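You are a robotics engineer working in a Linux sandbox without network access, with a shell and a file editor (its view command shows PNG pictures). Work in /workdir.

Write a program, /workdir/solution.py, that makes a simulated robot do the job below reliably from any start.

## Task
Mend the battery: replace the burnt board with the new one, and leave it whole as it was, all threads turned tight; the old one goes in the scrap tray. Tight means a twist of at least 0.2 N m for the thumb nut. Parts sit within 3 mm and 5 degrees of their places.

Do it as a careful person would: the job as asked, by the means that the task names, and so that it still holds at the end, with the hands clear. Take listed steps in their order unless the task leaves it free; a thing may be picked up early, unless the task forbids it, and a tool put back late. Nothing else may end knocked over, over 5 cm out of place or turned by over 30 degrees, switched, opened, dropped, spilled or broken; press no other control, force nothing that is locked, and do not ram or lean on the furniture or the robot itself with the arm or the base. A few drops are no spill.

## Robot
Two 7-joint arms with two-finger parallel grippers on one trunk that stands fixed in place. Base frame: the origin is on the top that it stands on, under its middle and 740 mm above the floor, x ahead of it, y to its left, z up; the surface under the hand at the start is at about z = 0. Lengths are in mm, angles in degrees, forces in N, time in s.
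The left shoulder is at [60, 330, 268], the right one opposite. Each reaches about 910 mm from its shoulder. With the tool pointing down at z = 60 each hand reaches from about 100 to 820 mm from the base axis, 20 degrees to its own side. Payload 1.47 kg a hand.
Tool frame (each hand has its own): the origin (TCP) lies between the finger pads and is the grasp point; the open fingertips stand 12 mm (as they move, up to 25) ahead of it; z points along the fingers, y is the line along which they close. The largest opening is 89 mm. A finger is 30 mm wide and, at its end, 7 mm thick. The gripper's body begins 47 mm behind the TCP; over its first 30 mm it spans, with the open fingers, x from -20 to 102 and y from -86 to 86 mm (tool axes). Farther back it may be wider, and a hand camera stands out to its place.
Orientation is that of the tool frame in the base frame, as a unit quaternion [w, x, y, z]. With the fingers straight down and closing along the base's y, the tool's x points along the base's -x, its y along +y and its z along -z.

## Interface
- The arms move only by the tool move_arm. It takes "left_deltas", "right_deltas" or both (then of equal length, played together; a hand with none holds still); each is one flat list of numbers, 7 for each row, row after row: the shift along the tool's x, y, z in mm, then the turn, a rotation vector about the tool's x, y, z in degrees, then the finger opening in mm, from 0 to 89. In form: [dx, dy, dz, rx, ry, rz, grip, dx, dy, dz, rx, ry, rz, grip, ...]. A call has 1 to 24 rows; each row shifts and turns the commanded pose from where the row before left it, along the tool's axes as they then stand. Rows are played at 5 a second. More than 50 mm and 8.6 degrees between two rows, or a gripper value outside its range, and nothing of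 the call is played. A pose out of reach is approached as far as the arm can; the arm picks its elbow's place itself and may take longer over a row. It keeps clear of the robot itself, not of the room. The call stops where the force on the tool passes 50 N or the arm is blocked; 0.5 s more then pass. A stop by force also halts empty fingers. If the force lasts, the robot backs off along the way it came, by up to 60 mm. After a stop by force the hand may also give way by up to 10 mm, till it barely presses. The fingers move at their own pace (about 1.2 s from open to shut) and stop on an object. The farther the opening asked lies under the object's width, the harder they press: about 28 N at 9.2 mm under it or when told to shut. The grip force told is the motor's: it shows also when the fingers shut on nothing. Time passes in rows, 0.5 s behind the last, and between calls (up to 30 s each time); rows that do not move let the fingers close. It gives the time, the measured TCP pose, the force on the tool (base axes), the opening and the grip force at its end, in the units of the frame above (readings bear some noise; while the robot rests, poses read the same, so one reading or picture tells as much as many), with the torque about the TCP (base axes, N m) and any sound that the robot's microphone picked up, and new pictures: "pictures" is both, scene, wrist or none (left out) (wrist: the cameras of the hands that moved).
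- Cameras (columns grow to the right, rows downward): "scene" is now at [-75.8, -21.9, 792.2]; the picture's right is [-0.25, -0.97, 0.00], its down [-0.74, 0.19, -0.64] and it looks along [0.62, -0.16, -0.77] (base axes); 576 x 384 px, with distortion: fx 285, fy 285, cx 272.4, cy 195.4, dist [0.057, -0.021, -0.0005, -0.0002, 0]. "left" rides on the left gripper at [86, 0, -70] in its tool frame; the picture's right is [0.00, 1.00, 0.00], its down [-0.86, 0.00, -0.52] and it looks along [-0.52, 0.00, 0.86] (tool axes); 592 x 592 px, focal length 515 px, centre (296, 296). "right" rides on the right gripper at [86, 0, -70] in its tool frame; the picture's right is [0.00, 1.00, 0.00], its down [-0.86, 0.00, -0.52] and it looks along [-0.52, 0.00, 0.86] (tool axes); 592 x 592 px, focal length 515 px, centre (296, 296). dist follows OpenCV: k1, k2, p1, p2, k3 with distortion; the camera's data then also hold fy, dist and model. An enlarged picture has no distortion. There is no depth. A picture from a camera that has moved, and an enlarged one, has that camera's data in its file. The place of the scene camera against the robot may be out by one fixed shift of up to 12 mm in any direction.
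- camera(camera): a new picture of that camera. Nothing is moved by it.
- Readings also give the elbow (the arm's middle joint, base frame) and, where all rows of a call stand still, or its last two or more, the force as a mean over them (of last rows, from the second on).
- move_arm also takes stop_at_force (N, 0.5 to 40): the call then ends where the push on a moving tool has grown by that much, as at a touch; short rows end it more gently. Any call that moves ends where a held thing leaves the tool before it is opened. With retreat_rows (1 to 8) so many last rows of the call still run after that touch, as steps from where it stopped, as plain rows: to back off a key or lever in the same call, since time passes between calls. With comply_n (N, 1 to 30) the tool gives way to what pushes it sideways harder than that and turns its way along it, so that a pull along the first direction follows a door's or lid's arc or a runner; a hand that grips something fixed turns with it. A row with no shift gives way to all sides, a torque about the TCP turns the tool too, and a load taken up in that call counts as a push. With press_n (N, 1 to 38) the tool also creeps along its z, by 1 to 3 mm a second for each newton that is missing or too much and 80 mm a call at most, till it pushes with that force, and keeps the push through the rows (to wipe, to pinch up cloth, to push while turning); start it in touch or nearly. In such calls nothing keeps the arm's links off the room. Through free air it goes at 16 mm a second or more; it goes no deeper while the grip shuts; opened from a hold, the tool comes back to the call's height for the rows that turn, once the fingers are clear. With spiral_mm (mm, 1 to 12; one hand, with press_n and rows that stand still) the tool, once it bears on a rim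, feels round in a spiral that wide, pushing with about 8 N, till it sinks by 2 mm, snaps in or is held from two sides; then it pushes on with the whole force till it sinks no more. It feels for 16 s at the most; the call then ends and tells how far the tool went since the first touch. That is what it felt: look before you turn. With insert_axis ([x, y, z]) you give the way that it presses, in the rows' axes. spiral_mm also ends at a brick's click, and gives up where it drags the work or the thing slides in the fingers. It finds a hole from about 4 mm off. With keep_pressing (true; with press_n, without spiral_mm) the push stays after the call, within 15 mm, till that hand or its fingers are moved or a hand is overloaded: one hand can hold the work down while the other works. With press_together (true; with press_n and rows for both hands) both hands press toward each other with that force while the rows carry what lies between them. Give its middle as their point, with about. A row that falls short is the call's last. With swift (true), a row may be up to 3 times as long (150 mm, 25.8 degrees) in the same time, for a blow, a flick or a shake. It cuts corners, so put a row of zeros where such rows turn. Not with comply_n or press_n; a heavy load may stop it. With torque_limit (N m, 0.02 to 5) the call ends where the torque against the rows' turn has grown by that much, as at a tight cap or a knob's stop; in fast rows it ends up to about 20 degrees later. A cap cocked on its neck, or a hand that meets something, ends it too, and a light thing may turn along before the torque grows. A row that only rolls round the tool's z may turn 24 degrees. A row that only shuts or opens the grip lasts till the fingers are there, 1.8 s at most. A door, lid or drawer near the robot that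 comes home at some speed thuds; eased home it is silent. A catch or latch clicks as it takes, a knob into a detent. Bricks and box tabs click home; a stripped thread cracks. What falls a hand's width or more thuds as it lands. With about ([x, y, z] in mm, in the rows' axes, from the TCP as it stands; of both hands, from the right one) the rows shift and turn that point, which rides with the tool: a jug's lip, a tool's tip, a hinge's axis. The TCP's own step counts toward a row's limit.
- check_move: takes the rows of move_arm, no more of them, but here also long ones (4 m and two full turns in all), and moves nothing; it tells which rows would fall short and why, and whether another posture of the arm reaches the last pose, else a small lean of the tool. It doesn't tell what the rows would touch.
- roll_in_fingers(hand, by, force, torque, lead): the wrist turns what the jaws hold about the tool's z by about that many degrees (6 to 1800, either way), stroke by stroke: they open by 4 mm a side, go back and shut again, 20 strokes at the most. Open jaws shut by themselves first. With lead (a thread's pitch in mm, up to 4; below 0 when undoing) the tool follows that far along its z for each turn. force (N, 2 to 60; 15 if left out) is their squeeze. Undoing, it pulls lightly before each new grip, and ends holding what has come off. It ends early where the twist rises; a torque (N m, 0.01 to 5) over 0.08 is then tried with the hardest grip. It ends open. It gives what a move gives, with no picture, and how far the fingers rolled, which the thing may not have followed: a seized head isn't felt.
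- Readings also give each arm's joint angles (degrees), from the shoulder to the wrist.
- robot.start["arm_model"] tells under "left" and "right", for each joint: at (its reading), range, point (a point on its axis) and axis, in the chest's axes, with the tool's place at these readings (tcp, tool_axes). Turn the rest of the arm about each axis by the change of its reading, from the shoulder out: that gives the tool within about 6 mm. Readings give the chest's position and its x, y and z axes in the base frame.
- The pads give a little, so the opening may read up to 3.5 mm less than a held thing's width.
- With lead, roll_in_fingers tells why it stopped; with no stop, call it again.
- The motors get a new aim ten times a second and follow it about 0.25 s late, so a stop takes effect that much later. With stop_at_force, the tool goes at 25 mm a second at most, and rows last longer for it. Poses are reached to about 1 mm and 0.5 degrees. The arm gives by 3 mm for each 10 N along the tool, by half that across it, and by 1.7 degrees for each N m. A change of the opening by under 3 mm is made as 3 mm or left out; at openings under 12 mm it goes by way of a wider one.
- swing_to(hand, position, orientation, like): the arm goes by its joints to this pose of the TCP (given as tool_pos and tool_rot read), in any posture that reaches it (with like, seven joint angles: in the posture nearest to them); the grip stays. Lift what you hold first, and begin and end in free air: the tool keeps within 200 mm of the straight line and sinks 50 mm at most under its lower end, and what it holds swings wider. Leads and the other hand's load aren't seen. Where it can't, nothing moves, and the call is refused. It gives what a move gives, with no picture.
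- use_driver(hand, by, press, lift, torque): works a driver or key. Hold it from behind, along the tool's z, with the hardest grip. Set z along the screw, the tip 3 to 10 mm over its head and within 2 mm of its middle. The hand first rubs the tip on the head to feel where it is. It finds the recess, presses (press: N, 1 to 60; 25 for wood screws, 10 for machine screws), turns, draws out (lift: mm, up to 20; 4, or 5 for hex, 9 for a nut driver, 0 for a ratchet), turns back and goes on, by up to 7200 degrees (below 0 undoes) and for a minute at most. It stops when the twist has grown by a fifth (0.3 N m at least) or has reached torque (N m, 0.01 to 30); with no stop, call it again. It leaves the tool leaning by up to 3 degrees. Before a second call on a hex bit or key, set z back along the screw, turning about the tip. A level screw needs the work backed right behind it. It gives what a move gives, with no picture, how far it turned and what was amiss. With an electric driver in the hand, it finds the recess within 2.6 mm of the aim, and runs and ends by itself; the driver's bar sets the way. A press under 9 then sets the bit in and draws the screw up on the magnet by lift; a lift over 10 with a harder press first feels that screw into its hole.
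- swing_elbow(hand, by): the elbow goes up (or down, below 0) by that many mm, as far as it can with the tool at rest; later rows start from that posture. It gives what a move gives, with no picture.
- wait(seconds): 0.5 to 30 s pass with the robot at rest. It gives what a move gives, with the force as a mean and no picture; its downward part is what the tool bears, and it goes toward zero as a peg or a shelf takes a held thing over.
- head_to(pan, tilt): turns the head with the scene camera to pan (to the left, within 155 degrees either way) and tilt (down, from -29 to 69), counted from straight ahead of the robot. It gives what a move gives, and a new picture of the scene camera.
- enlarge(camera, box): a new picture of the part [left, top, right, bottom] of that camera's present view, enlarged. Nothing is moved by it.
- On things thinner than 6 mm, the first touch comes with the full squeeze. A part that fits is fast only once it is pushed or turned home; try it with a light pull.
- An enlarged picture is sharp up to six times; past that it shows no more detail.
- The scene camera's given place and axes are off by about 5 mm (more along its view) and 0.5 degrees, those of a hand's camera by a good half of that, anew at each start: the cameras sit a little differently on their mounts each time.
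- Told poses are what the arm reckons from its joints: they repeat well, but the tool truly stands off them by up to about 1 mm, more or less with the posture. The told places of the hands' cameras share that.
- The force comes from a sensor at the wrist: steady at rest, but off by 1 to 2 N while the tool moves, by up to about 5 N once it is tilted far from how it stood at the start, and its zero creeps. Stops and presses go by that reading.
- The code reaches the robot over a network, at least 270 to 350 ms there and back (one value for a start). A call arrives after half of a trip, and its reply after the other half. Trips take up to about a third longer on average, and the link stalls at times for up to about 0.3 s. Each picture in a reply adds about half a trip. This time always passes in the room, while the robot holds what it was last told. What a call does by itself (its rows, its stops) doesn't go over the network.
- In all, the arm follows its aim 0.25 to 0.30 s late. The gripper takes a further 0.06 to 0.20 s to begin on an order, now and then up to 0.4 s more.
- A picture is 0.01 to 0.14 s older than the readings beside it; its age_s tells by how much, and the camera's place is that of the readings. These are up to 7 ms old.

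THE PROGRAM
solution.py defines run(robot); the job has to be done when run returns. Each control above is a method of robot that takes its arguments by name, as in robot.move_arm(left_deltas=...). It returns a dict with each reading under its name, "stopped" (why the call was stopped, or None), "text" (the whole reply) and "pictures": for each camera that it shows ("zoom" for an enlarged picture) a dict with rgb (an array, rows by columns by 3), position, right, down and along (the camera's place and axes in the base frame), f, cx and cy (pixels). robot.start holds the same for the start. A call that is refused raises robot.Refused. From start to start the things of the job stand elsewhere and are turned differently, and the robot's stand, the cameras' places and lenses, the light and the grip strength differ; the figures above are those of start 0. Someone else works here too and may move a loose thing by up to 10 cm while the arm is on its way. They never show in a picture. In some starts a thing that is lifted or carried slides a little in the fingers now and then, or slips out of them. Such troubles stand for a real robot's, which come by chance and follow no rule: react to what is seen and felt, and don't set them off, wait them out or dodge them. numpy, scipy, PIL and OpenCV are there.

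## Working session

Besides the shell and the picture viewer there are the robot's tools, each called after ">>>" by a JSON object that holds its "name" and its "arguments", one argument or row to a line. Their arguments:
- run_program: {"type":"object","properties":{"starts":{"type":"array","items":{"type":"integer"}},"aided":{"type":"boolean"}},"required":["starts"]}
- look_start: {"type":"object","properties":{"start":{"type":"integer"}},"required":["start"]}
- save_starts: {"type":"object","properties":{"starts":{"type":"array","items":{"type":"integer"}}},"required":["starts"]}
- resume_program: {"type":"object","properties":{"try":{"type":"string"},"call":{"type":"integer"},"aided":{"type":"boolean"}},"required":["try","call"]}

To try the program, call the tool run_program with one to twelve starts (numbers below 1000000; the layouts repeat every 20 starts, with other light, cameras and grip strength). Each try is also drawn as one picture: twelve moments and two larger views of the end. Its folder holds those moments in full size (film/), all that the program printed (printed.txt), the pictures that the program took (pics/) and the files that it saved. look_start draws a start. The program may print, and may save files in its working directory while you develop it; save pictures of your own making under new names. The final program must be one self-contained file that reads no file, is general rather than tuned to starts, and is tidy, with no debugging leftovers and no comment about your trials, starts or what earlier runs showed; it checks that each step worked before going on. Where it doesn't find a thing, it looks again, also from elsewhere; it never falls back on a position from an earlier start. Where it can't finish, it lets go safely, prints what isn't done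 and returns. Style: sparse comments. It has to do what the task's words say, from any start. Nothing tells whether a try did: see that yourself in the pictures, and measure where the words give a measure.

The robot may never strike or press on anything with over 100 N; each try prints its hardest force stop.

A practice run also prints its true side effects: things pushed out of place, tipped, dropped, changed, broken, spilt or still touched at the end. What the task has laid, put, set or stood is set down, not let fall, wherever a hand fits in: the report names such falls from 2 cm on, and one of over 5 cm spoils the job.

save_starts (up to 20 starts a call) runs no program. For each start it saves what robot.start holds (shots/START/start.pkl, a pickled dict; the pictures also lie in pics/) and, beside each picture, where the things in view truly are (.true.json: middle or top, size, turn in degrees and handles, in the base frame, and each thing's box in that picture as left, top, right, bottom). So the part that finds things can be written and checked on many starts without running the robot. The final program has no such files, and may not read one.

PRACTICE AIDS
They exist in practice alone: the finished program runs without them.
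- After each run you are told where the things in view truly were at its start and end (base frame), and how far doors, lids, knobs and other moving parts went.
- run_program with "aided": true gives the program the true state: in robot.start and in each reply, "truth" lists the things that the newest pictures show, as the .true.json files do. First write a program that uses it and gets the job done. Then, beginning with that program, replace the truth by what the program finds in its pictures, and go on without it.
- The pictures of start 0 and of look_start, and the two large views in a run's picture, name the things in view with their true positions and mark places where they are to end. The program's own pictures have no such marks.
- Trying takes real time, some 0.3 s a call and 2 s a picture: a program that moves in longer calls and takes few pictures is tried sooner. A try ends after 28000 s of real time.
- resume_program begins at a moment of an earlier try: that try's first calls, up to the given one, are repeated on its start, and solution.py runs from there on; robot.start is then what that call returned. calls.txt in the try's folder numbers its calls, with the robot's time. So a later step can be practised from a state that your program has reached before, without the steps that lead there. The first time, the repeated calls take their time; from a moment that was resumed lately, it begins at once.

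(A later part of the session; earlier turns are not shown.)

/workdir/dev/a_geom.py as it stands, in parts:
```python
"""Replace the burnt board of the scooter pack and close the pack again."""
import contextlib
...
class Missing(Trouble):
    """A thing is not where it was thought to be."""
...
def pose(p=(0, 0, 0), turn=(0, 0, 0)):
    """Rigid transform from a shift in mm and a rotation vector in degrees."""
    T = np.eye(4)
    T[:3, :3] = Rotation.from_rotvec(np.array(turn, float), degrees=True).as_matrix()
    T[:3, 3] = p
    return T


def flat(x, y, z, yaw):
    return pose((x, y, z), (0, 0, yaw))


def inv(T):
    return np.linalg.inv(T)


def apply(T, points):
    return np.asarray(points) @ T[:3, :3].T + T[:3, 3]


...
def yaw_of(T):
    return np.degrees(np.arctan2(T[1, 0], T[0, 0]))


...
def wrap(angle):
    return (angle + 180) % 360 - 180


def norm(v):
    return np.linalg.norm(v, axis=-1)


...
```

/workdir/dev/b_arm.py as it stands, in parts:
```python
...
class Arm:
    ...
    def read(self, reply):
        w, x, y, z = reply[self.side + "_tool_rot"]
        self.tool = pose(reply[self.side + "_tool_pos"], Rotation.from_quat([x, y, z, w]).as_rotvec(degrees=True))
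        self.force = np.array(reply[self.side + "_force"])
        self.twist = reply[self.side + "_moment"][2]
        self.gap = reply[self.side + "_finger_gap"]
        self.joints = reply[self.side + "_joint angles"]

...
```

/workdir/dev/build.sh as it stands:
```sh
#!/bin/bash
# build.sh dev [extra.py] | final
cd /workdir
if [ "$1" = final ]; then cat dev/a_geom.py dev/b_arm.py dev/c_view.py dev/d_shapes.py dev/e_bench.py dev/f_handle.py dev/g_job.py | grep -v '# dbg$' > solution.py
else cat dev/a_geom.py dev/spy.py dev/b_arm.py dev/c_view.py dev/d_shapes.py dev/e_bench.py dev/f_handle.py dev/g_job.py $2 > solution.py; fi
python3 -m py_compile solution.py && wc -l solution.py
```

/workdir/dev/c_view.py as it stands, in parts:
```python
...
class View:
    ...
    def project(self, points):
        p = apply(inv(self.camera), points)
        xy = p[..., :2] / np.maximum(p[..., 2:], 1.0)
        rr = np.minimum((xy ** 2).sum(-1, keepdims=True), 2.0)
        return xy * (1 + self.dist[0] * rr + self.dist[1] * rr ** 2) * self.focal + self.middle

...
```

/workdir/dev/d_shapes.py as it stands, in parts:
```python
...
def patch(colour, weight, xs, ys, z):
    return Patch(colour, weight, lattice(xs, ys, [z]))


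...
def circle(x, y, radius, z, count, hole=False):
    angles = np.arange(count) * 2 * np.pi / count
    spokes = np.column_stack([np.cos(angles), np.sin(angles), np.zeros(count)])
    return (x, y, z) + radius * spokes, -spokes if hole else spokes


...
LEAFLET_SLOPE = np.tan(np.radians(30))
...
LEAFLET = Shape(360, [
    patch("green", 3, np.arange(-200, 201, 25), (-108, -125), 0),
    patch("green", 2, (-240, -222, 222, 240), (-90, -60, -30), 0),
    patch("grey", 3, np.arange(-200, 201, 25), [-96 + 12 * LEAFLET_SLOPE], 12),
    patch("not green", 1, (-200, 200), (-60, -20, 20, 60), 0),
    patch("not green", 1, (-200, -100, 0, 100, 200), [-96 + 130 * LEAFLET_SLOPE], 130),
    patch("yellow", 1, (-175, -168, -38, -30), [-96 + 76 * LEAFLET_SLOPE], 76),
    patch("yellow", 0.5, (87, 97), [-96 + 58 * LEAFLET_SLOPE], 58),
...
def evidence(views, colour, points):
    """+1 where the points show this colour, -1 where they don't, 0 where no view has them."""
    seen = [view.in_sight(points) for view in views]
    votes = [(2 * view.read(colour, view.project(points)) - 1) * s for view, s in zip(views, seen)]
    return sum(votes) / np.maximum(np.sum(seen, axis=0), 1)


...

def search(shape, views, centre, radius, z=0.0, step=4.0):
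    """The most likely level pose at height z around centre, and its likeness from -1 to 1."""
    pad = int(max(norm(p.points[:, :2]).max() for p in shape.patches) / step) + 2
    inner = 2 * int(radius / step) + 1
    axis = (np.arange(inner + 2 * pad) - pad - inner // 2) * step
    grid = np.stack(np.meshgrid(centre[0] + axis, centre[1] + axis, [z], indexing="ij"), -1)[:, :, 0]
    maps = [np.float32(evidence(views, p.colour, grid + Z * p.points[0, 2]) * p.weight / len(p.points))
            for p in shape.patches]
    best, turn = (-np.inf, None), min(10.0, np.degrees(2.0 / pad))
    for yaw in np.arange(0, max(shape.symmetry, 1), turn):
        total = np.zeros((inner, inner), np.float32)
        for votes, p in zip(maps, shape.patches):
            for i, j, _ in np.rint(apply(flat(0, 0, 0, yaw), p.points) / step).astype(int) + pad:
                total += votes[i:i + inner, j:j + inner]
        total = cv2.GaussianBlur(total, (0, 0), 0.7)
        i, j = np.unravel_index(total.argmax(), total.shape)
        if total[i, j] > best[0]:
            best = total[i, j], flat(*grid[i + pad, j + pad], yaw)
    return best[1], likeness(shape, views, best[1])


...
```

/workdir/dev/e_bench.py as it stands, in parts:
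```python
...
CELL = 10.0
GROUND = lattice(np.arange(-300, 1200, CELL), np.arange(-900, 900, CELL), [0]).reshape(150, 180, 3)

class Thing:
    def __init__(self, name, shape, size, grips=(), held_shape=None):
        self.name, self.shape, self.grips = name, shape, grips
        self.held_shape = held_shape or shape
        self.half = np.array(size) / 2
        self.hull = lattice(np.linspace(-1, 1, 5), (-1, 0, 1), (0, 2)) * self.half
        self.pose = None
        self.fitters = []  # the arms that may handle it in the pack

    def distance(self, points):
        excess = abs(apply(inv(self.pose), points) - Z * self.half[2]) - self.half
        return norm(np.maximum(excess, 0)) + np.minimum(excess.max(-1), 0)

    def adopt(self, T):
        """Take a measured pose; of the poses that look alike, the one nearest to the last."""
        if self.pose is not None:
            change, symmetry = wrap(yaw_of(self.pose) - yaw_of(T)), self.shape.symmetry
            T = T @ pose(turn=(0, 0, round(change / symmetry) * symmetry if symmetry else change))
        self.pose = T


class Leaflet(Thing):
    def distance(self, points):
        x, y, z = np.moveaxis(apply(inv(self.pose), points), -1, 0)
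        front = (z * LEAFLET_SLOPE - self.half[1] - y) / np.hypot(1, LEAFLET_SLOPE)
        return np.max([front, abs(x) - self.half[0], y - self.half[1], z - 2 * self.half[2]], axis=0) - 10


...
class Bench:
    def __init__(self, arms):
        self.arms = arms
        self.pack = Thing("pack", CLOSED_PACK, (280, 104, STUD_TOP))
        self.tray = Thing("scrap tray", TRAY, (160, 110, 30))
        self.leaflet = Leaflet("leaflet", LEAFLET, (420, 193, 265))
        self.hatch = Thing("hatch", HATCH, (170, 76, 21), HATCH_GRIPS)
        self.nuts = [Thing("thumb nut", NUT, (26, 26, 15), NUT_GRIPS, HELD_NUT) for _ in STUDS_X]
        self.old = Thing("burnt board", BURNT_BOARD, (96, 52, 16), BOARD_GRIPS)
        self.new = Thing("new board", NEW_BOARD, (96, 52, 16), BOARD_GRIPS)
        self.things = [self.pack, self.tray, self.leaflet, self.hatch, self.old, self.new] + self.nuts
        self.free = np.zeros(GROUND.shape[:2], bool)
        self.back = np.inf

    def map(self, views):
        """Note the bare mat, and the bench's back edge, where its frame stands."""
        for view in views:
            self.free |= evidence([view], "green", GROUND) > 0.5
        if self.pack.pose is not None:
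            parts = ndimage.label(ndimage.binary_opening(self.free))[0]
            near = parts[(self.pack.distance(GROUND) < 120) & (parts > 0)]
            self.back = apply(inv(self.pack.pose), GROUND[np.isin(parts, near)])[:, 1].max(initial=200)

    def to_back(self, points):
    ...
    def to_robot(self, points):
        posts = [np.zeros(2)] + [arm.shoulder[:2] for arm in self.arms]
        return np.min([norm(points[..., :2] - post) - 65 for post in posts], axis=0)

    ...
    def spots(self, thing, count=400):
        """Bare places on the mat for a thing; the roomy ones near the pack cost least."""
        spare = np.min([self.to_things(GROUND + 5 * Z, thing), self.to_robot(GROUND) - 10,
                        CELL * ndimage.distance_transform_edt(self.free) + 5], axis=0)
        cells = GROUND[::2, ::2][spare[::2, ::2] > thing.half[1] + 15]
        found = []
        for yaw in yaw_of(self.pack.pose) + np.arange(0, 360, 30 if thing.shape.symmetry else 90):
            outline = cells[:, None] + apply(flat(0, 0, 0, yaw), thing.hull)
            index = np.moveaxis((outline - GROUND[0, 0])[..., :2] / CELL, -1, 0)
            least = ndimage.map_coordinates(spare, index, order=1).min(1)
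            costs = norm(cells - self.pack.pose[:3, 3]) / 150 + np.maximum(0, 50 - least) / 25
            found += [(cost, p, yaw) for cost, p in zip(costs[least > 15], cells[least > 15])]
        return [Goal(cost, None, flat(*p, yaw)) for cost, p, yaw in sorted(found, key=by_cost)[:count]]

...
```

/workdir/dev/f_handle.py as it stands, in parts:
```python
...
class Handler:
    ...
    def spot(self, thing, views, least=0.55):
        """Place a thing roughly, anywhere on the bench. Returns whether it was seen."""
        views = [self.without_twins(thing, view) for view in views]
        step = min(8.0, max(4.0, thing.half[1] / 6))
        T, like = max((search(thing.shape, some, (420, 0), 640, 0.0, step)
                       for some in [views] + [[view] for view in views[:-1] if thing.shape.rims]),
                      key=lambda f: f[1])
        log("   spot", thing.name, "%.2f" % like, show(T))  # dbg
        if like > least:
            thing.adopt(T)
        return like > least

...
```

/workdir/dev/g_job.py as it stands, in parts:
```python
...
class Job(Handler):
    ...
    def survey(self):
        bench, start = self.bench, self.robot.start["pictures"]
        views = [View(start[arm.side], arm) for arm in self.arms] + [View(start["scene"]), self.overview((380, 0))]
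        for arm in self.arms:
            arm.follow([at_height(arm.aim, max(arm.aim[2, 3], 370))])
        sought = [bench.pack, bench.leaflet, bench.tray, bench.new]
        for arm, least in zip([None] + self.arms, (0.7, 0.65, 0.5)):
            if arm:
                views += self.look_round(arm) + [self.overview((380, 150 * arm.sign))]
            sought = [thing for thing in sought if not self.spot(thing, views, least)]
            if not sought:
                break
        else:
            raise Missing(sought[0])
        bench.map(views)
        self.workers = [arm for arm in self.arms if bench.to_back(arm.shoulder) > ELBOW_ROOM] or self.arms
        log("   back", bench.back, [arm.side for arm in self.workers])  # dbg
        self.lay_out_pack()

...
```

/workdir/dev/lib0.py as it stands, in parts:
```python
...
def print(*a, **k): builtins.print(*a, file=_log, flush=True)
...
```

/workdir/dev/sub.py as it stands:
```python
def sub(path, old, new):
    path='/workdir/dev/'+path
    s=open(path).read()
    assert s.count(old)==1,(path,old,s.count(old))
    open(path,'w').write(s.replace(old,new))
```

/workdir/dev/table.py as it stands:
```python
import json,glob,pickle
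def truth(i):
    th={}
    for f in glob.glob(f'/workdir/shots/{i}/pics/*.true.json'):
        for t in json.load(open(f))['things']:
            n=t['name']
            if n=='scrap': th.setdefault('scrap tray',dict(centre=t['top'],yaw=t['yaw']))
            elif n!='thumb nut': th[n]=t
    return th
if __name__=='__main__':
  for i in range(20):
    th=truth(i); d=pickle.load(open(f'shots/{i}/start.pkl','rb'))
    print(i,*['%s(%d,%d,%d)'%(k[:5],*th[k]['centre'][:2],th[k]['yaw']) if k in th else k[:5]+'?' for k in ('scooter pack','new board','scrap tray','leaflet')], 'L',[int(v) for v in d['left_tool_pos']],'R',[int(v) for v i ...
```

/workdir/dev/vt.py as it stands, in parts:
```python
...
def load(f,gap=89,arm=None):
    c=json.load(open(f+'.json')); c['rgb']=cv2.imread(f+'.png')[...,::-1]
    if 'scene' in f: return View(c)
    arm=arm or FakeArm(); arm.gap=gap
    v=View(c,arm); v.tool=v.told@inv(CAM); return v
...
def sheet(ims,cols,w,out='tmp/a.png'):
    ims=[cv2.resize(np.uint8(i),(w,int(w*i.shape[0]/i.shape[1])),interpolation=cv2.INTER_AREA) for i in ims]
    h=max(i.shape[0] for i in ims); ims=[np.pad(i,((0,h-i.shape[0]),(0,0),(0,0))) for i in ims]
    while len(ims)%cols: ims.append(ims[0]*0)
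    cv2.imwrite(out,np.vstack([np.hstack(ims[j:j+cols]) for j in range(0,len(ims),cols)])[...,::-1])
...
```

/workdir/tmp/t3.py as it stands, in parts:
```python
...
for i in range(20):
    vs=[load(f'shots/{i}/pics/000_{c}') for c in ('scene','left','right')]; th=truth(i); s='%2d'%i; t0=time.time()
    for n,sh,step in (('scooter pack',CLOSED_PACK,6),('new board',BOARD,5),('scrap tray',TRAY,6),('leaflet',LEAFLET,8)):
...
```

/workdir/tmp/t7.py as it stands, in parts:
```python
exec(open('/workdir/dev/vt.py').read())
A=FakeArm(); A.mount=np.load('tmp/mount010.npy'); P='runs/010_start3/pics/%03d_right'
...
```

```bash
cd /workdir/dev; python3 - <<'E'
from sub import sub
sub('d_shapes.py','''    votes = [(2 * view.read(colour, view.project(points)) - 1) * s for view, s in zip(views, seen)]
    return sum(votes) / np.maximum(np.sum(seen, axis=0), 1)
''','''    votes = np.array([(2 * view.read(colour, view.project(points)) - 1) * s for view, s in zip(views, seen)])
    mean = votes.sum(0) / np.maximum(np.sum(seen, axis=0), 1)
    mat = {"green": 1, "not green": -1}.get(colour, 0)
    return np.where((mat * votes).max(0) > 0.8, mat, mean)  # mat that one view shows may be hidden in the others
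''')
sub('d_shapes.py','''    patch("green", 3, np.arange(-200, 201, 25), (-108, -125), 0),
    patch("green", 2, (-240, -222, 222, 240), (-90, -60, -30), 0),
    patch("grey", 3, np.arange(-200, 201, 25), [-96 + 12 * LEAFLET_SLOPE], 12),
    patch("not green", 1, (-200, 200), (-60, -20, 20, 60), 0),
    patch("not green", 1, (-200, -100, 0, 100, 200), [-96 + 130 * LEAFLET_SLOPE], 130),
''','''    patch("green", 3, np.arange(-200, 201, 25), (-108, -125), 0),
    patch("green", 2, (-240, -222, 222, 240), (-90, -60, -30, 20, 70), 0),
    patch("grey", 2, np.arange(-200, 201, 25), [-96 + 12 * LEAFLET_SLOPE], 12),
    *[patch("not green", 1, np.arange(-195, 196, 65), [-96 + z * LEAFLET_SLOPE], z) for z in (15, 130, 245)],
''')
E
cat > /workdir/dev/t_leaf.py <<'E'
exec(open('/workdir/dev/vt.py').read())
def rep(tag,i,views):
    T,l=search(LEAFLET,views,(420,0),640,0.0,8.0); t=truth(i).get('leaflet',dict(centre=(742,205),yaw=1))
    print('%s %.2f d=%.0f yaw=%.0f'%(tag,l,norm(T[:2,3]-t['centre'][:2]),wrap(yaw_of(T)-t['yaw'])),end=' | ')
for i in range(20): rep('S%d'%i,i,[load(f'shots/{i}/pics/000_{c}') for c in ('left','right','scene')])
print()
for i in (5,9,10,6):
    fs=[f[:-4] for f in sorted(glob.glob(f'runs/017_start{i}/pics/*.png'))]; vs=[load(f) for f in fs]
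    for n in (4,9,14): rep('S%d/%d'%(i,n),i,vs[:n])
    print()
E
cd /workdir; time python3 dev/t_leaf.py
```

```text
S0 0.79 d=6 yaw=-0 | S1 0.89 d=2 yaw=-1 | S2 0.89 d=7 yaw=0 | S3 0.94 d=5 yaw=2 | S4 0.85 d=14 yaw=-2 | S5 0.58 d=8 yaw=-0 | S6 0.82 d=8 yaw=2 | S7 0.98 d=3 yaw=2 | S8 0.79 d=4 yaw=-1 | S9 0.69 d=14 yaw=-1 | S10 0.66 d=4 yaw=-1 | S11 0.97 d=4 yaw=2 | S12 0.86 d=8 yaw=1 | S13 0.84 d=6 yaw=1 | S14 0.88 d=9 yaw=1 | S15 0.85 d=4 yaw=0 | S16 0.80 d=7 yaw=1 | S17 0.54 d=468 yaw=-176 | S18 0.95 d=6 yaw=1 | S19 0.90 d=6 yaw=0 | 
S5/4 0.56 d=8 yaw=-178 | S5/9 0.57 d=8 yaw=-0 | S5/14 0.54 d=15 yaw=-0 | 
S9/4 0.66 d=14 yaw=-1 | S9/9 0.67 d=14 yaw=-1 | S9/14 0.69 d=14 yaw=-1 | 
S10/4 0.58 d=8 yaw=-1 | S10/9 0.60 d=8 yaw=-1 | S10/14 0.66 d=8 yaw=3 | 
S6/4 0.81 d=8 yaw=2 | S6/9 0.90 d=8 yaw=2 | S6/14 0.90 d=8 yaw=2 | 
real	0m43.529s
user	0m41.946s
sys	0m1.740s
```

```bash
cd /workdir; cat > dev/t_leaf2.py <<'E'
exec(open('/workdir/dev/vt.py').read())
print([ (p.colour,int(p.points[0,2])) for p in LEAFLET.patches])
ims=[]
for i,vs in [(i,[load(f[:-4]) for f in sorted(glob.glob(f'runs/017_start{i}/pics/*.png'))][:9]) for i in (5,10)]+[(i,[load(f'shots/{i}/pics/000_{c}') for c in ('left','right','scene')]) for i in (17,3)]:
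    t=truth(i)['leaflet']; T=flat(*t['centre'][:2],0,t['yaw'])
    for TT in (T,T@pose(turn=(0,0,180))): print(i,np.array([evidence(vs,p.colour,apply(TT,p.points)).mean() for p in LEAFLET.patches]))
    for v in ([vs[0],vs[4],vs[5]] if i==5 else vs if i==17 else []):
        o=np.uint8(v.rgb).copy()
        for p in LEAFLET.patches:
            for q in v.project(apply(T,p.points)): cv2.circle(o,tuple(np.int32(q)),3,dict(green=(0,255,0),grey=(0,0,255),yellow=(255,128,0)).get(p.colour,(255,0,255)),-1)
        ims.append(o)
sheet(ims,3,450)
E
python3 dev/t_leaf2.py
```

```text
[('green', 0), ('green', 0), ('grey', 12), ('not green', 15), ('not green', 130), ('not green', 245), ('yellow', 76), ('yellow', 58)]
5 [ 1.    0.1   0.23 -0.43  0.71  0.71 -0.17  0.05]
5 [ 0.43  0.2   0.79  0.97  1.   -0.14 -1.   -0.99]
10 [ 1.    0.2   0.4   0.23  0.94  1.    0.3  -0.05]
10 [ 0.69  0.    0.63  1.    1.   -1.   -1.   -1.  ]
17 [-0.37  0.4  -0.14  0.83  0.99  1.   -0.23  0.05]
17 [-0.53  0.2   0.38  1.    1.    0.71 -1.   -1.  ]
3 [1.   0.9  0.94 0.94 1.   1.   0.32 0.74]
3 [-1.    0.74  0.53  1.    1.    1.   -0.96 -0.99]
```

View /workdir/tmp/a.png

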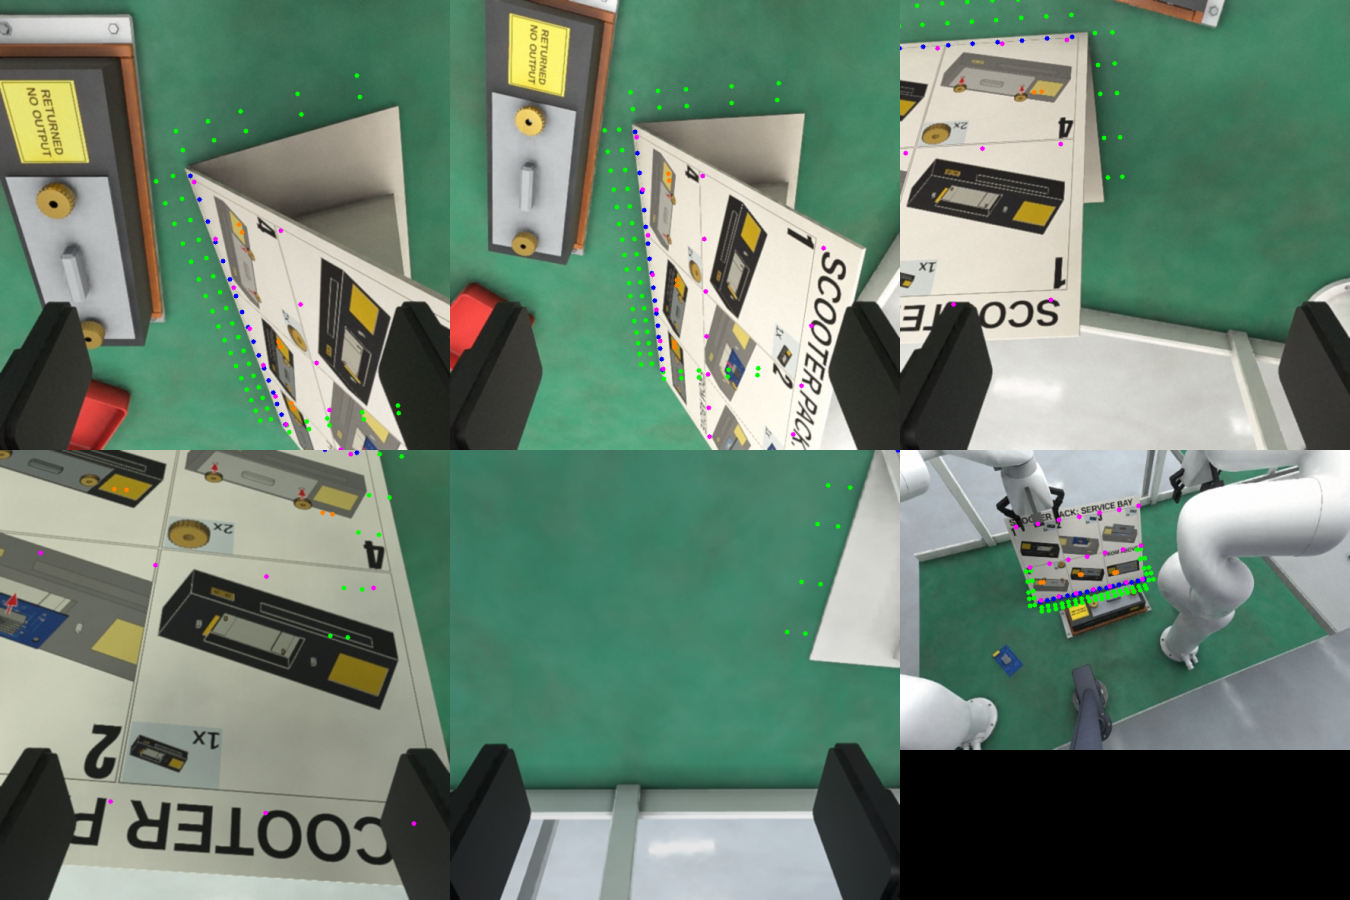

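```bash
cd /workdir/dev; python3 - <<'E'
from sub import sub
sub('d_shapes.py','''    patch("green", 2, (-240, -222, 222, 240), (-90, -60, -30, 20, 70), 0),
    patch("grey", 2, np.arange(-200, 201, 25), [-96 + 12 * LEAFLET_SLOPE], 12),
    *[patch("not green", 1, np.arange(-195, 196, 65), [-96 + z * LEAFLET_SLOPE], z) for z in (15, 130, 245)],
''','''    patch("green", 2, (-240, -222, 222, 240), (-105, -90, -70), 0),
    patch("grey", 2, np.arange(-200, 201, 25), [-96 + 12 * LEAFLET_SLOPE], 12),
    patch("not green", 1, np.arange(-195, 196, 65), [-96 + 45 * LEAFLET_SLOPE], 45),
    patch("not green", 2, np.arange(-195, 196, 65), [-96 + 245 * LEAFLET_SLOPE], 245),
''')
sub('d_shapes.py','''def search(shape, views, centre, radius, z=0.0, step=4.0):''','''def search(shape, views, centre, radius, z=0.0, step=4.0, within=None):''')
sub('d_shapes.py','''    best, turn = (-np.inf''','''    barred = 0 if within is None else 100 * ~within(grid[pad:-pad, pad:-pad])
    best, turn = (-np.inf''')
sub('d_shapes.py','''        total = cv2.GaussianBlur(total, (0, 0), 0.7)
''','''        total = cv2.GaussianBlur(total, (0, 0), 0.7) - barred
''')
sub('e_bench.py','''        self.back = np.inf
''','''        self.extent = ~self.free
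        self.back = np.inf
''')
sub('e_bench.py','''        """Note the bare mat, and the bench's back edge, where its frame stands."""
        for view in views:
            self.free |= evidence([view], "green", GROUND) > 0.5
        if self.pack.pose is not None:
            parts = ndimage.label(ndimage.binary_opening(self.free))[0]
            near = parts[(self.pack.distance(GROUND) < 120) & (parts > 0)]
            self.back = apply(inv(self.pack.pose), GROUND[np.isin(parts, near)])[:, 1].max(initial=200)
''','''        """Note the bare mat, its extent, and its back edge, where the bench's frame stands."""
        self.free |= evidence(views, "green", GROUND) > 0.8
        parts = ndimage.label(ndimage.binary_opening(self.free))[0]
        mat = np.isin(parts, parts[(self.pack.distance(GROUND) < 120) & (parts > 0)])
        outline = cv2.convexHull(np.int32(np.argwhere(mat.T)))
        self.extent = ndimage.binary_dilation(cv2.fillConvexPoly(np.uint8(mat), outline, 1), iterations=4)
        self.back = apply(inv(self.pack.pose), GROUND[mat])[:, 1].max()

    def on_mat(self, points):
        return on_ground(self.extent, points) > 0.5
''')
sub('e_bench.py','''

class Thing:''','''

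def on_ground(values, points):
    return ndimage.map_coordinates(np.float32(values), np.moveaxis((points - GROUND[0, 0])[..., :2] / CELL, -1, 0), order=1)


class Thing:''')
sub('e_bench.py','''            outline = cells[:, None] + apply(flat(0, 0, 0, yaw), thing.hull)
            index = np.moveaxis((outline - GROUND[0, 0])[..., :2] / CELL, -1, 0)
            least = ndimage.map_coordinates(spare, index, order=1).min(1)
''','''            least = on_ground(spare, cells[:, None] + apply(flat(0, 0, 0, yaw), thing.hull)).min(1)
''')
sub('f_handle.py','''(420, 0), 640, 0.0, step)''','''(420, 0), 640, 0.0, step, self.bench.on_mat)''')
sub('g_job.py','''            sought = [thing for thing in sought if not self.spot(thing, views, least)]
            if not sought:
                break
        else:
            raise Missing(sought[0])
        bench.map(views)
''','''            if bench.pack.pose is not None or self.spot(bench.pack, views, least):
                bench.map(views)
                sought = [thing for thing in sought if not self.spot(thing, views, least)]
            if not sought:
                break
        else:
            raise Missing(bench.pack if bench.pack.pose is None else sought[0])
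''')
sub('g_job.py','sought = [bench.pack, bench.leaflet,','sought = [bench.leaflet,')
sub('g_job.py','(0.7, 0.65, 0.5)','(0.7, 0.65, 0.45)')
E
cat > /workdir/dev/t_leaf.py <<'E'
exec(open('/workdir/dev/vt.py').read()); exec(open('/workdir/dev/e_bench.py').read())
def rep(tag,i,views):
    b=Bench([]); t=truth(i)['scooter pack']; b.pack.pose=flat(*t['centre'][:2],0,t['yaw']); b.map(views)
    T,l=search(LEAFLET,views,(420,0),640,0.0,8.0,b.on_mat); t=truth(i).get('leaflet',dict(centre=(742,205),yaw=1))
    print('%s %.2f d=%.0f yaw=%.0f b%.0f'%(tag,l,norm(T[:2,3]-t['centre'][:2]),wrap(yaw_of(T)-t['yaw']),b.back),end=' | ')
for i in range(20): rep('S%d'%i,i,[load(f'shots/{i}/pics/000_{c}') for c in ('left','right','scene')])
print()
for i in (5,9,10,6):
    fs=[f[:-4] for f in sorted(glob.glob(f'runs/017_start{i}/pics/*.png'))]; vs=[load(f) for f in fs]
    for n in (4,9,14): rep('S%d/%d'%(i,n),i,vs[:n])
    print()
E
cd /workdir; time python3 dev/t_leaf.py
```

```text
S0 0.87 d=6 yaw=-0 b440 | S1 0.96 d=2 yaw=-1 b460 | S2 0.99 d=7 yaw=0 b450 | S3 0.98 d=5 yaw=2 b460 | S4 0.96 d=8 yaw=1 b470 | S5 0.69 d=15 yaw=-4 b470 | S6 0.93 d=8 yaw=2 b460 | S7 0.94 d=5 yaw=-2 b460 | S8 0.88 d=4 yaw=-1 b450 | S9 0.77 d=14 yaw=-1 b450 | S10 0.72 d=4 yaw=-1 b450 | S11 0.97 d=4 yaw=2 b460 | S12 0.95 d=8 yaw=1 b470 | S13 0.93 d=13 yaw=1 b460 | S14 0.95 d=9 yaw=1 b450 | S15 0.94 d=4 yaw=0 b460 | S16 0.87 d=7 yaw=1 b450 | S17 0.61 d=115 yaw=80 b470 | S18 1.00 d=6 yaw=1 b450 | S19 0.95 d=6 yaw=0 b470 | 
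S5/4 0.66 d=15 yaw=-4 b470 | S5/9 0.62 d=694 yaw=168 b470 | S5/14 0.66 d=8 yaw=-0 b470 | 
S9/4 0.74 d=14 yaw=-1 b450 | S9/9 0.75 d=14 yaw=-1 b460 | S9/14 0.77 d=14 yaw=-1 b460 | 
S10/4 0.71 d=4 yaw=-1 b460 | S10/9 0.76 d=4 yaw=-1 b460 | S10/14 0.78 d=4 yaw=-1 b460 | 
S6/4 0.91 d=8 yaw=2 b460 | S6/9 0.96 d=8 yaw=2 b460 | S6/14 0.96 d=8 yaw=2 b460 | 
real	0m40.019s
user	0m38.518s
sys	0m1.692s
```

```bash
cd /workdir/dev; python3 - <<'E'
from sub import sub
sub('d_shapes.py','''step=4.0, within=None):''','''step=4.0, within=None, yaws=None):''')
sub('d_shapes.py','''np.arange(0, max(shape.symmetry, 1), turn):''','''np.arange(*(yaws or (0, max(shape.symmetry, 1))), turn):''')
sub('f_handle.py','''        step = min(8.0, max(4.0, thing.half[1] / 6))
        T, like = max((search(thing.shape, some, (420, 0), 640, 0.0, step, self.bench.on_mat)
''','''        step = min(8.0, max(4.0, thing.half[1] / 6))
        within, yaws = partial(self.bench.could_hold, thing), self.bench.likely_yaws(thing)
        T, like = max((search(thing.shape, some, (420, 0), 640, 0.0, step, within, yaws)
''')
sub('e_bench.py','''    def on_mat(self, points):
        return on_ground(self.extent, points) > 0.5
''','''    def could_hold(self, thing, points):
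        return (on_ground(self.extent, points) > 0.5) & (self.to_robot(points) > thing.half[1] - 40)

    def likely_yaws(self, thing):
        """The leaflet faces the front of the bench; other things may lie any way round."""
        return (yaw_of(self.pack.pose) - 50, yaw_of(self.pack.pose) + 50) if thing is self.leaflet else None
''')
sub('g_job.py','(0.7, 0.65, 0.45)','(0.65, 0.6, 0.4)')
E
cd /workdir; dev/build.sh dev
```

```text
1347 solution.py
```

>>> {"name": "run_program", "arguments": {
  "starts": [5,17,4,14],
  "aided": true
}}

```text
start 5: the program ran to its end; ended at 628 s after 288 calls; force stops 0; side effects: none; picture: runs/018_start5/film.png
truly, at the start (base frame, mm): new board middle [282.0, -103.0, 8.0], turned 54.0 degrees; service hatch middle [570.0, -40.0, 79.0], turned 0.0 degrees; thumb nut middle [500.0, -40.0, 79.0], turned 0.0 degrees; thumb nut middle [640.0, -40.0, 79.0], turned 0.0 degrees; scrap top [875.0, -126.0, 4.0], turned -29.0 degrees; scooter pack middle [540.0, -40.0, 44.0], turned 0.0 degrees; leaflet middle [679.0, 201.0, 133.0], turned 17.0 degrees
truly, at the end (base frame, mm): service hatch middle [570.0, -41.0, 79.0], turned 0.0 degrees; thumb nut middle [499.0, -41.0, 79.0], turned -145.0 degrees; thumb nut middle [513.0, -149.0, 8.0], turned 149.0 degrees; burnt board middle [861.0, -119.0, 12.0], turned -9.0 degrees; scrap top [875.0, -126.0, 4.0], turned -29.0 degrees; scooter pack middle [539.0, -41.0, 44.0], turned 0.0 degrees; leaflet middle [679.0, 201.0, 133.0], turned 17.0 degrees; scrap tray middle [875.0, -126.0, 15.0], turned -29.0 degrees
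Stopped: no hand can bring the thumb nut to its place. Not done: screw a thumb nut on tight; check the closed pack.

start 17: the program ran to its end; ended at 422 s after 221 calls; force stops 0; side effects: none; picture: runs/018_start17/film.png
truly, at the start (base frame, mm): new board middle [204.0, 217.0, 8.0], turned 25.0 degrees; service hatch middle [260.0, -170.0, 79.0], turned -90.0 degrees; thumb nut middle [260.0, -100.0, 79.0], turned -90.0 degrees; thumb nut middle [260.0, -240.0, 79.0], turned -90.0 degrees; leaflet middle [453.0, -125.0, 133.0], turned -96.0 degrees; scooter pack middle [260.0, -140.0, 44.0], turned -90.0 degrees
truly, at the end (base frame, mm): new board middle [204.0, 217.0, 8.0], turned 25.0 degrees; service hatch middle [260.0, -170.0, 79.0], turned -90.0 degrees; thumb nut middle [189.0, -3.0, 13.0], turned 56.0 degrees; thumb nut middle [260.0, -240.0, 79.0], turned -90.0 degrees; scrap top [170.0, -478.0, 4.0], turned -104.0 degrees; leaflet middle [453.0, -125.0, 133.0], turned -96.0 degrees
Stopped: the thumb nut doesn't stay in the fingers or doesn't go to its place. Not done: take off a thumb nut; take off a thumb nut; take off the hatch; put the burnt board in the scrap tray; fit the new board; fit the hatch; screw a thumb nut on tight; screw a thumb nut on tight; check the closed pack.

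start 4: the program ran to its end; ended at 786 s after 353 calls; force stops 0; side effects: none; picture: runs/018_start4/film.png
truly, at the start (base frame, mm): new board middle [43.0, 207.0, 8.0], turned -151.0 degrees; service hatch middle [260.0, -20.0, 79.0], turned -90.0 degrees; thumb nut middle [260.0, 50.0, 79.0], turned -90.0 degrees; thumb nut middle [260.0, -90.0, 79.0], turned -90.0 degrees; scrap top [268.0, -262.0, 4.0], turned -79.0 degrees; leaflet middle [565.0, -12.0, 133.0], turned -78.0 degrees; scrap tray middle [268.0, -262.0, 15.0], turned -79.0 degrees; scooter pack middle [260.0, 10.0, 44.0], turned -90.0 degrees
truly, at the end (base frame, mm): new board middle [260.0, -20.0, 58.0], turned -90.0 degrees; service hatch middle [260.0, -20.0, 78.0], turned -90.0 degrees; thumb nut middle [260.0, 50.0, 79.0], turned 121.0 degrees; thumb nut middle [260.0, -90.0, 79.0], turned 130.0 degrees; burnt board middle [267.0, -257.0, 12.0], turned -79.0 degrees; scrap top [268.0, -262.0, 4.0], turned -79.0 degrees; scooter pack middle [260.0, 10.0, 44.0], turned -90.0 degrees; leaflet middle [565.0, -12.0, 133.0], turned -78.0 degrees; scrap tray middle [268.0, -262.0, 15.0], turned -79.0 degrees
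The new board is in, the pack is closed with both nuts tight, and the burnt board is in the tray.

start 14: the program ran to its end; ended at 812 s after 369 calls; force stops 0; side effects: none; picture: runs/018_start14/film.png
truly, at the start (base frame, mm): new board middle [186.0, 286.0, 8.0], turned 72.0 degrees; service hatch middle [260.0, 30.0, 79.0], turned -90.0 degrees; thumb nut middle [260.0, 100.0, 79.0], turned -90.0 degrees; thumb nut middle [260.0, -40.0, 79.0], turned -90.0 degrees; scrap top [250.0, -250.0, 4.0], turned -82.0 degrees; leaflet middle [515.0, -17.0, 133.0], turned -105.0 degrees; scooter pack middle [260.0, 60.0, 44.0], turned -90.0 degrees; scrap tray middle [250.0, -250.0, 15.0], turned -82.0 degrees
truly, at the end (base frame, mm): service hatch middle [260.0, 30.0, 78.0], turned -91.0 degrees; thumb nut middle [260.0, 100.0, 79.0], turned 130.0 degrees; thumb nut middle [260.0, -40.0, 79.0], turned 116.0 degrees; burnt board middle [250.0, -245.0, 12.0], turned -82.0 degrees; scrap top [250.0, -250.0, 4.0], turned -82.0 degrees; scooter pack middle [260.0, 60.0, 44.0], turned -90.0 degrees; leaflet middle [515.0, -17.0, 133.0], turned -105.0 degrees; scrap tray middle [250.0, -250.0, 15.0], turned -82.0 degrees
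The new board is in, the pack is closed with both nuts tight, and the burnt board is in the tray.
```

```bash
cd /workdir; ls; ls runs | tail -20; wc -l dev/*.py
```

```text
__pycache__
dev
pics
runs
shots
solution.py
start0
tmp
011_start42
012_start23
012_start42
012_start68
012_start95
013_start3
014_start3
015_start0
015_start3
016_start0
017_start0
017_start10
017_start16
017_start5
017_start6
017_start9
018_start14
018_start17
018_start4
018_start5
  116 dev/a_geom.py
  152 dev/b_arm.py
   82 dev/c_view.py
  197 dev/d_shapes.py
  158 dev/e_bench.py
   24 dev/elbow.py
  335 dev/f_handle.py
   32 dev/fake.py
  275 dev/g_job.py
   82 dev/lib0.py
   11 dev/mont.py
   23 dev/ortho.py
   18 dev/p1.py
   18 dev/p2.py
   32 dev/p3.py
   17 dev/p4.py
   22 dev/p5.py
   43 dev/p6.py
   63 dev/p7.py
   41 dev/p8.py
   24 dev/p9.py
   20 dev/rect.py
   32 dev/spy.py
    5 dev/sub.py
   11 dev/t_leaf.py
   12 dev/t_leaf2.py
   13 dev/table.py
   47 dev/vt.py
    4 dev/x_short.py
 1909 total
```

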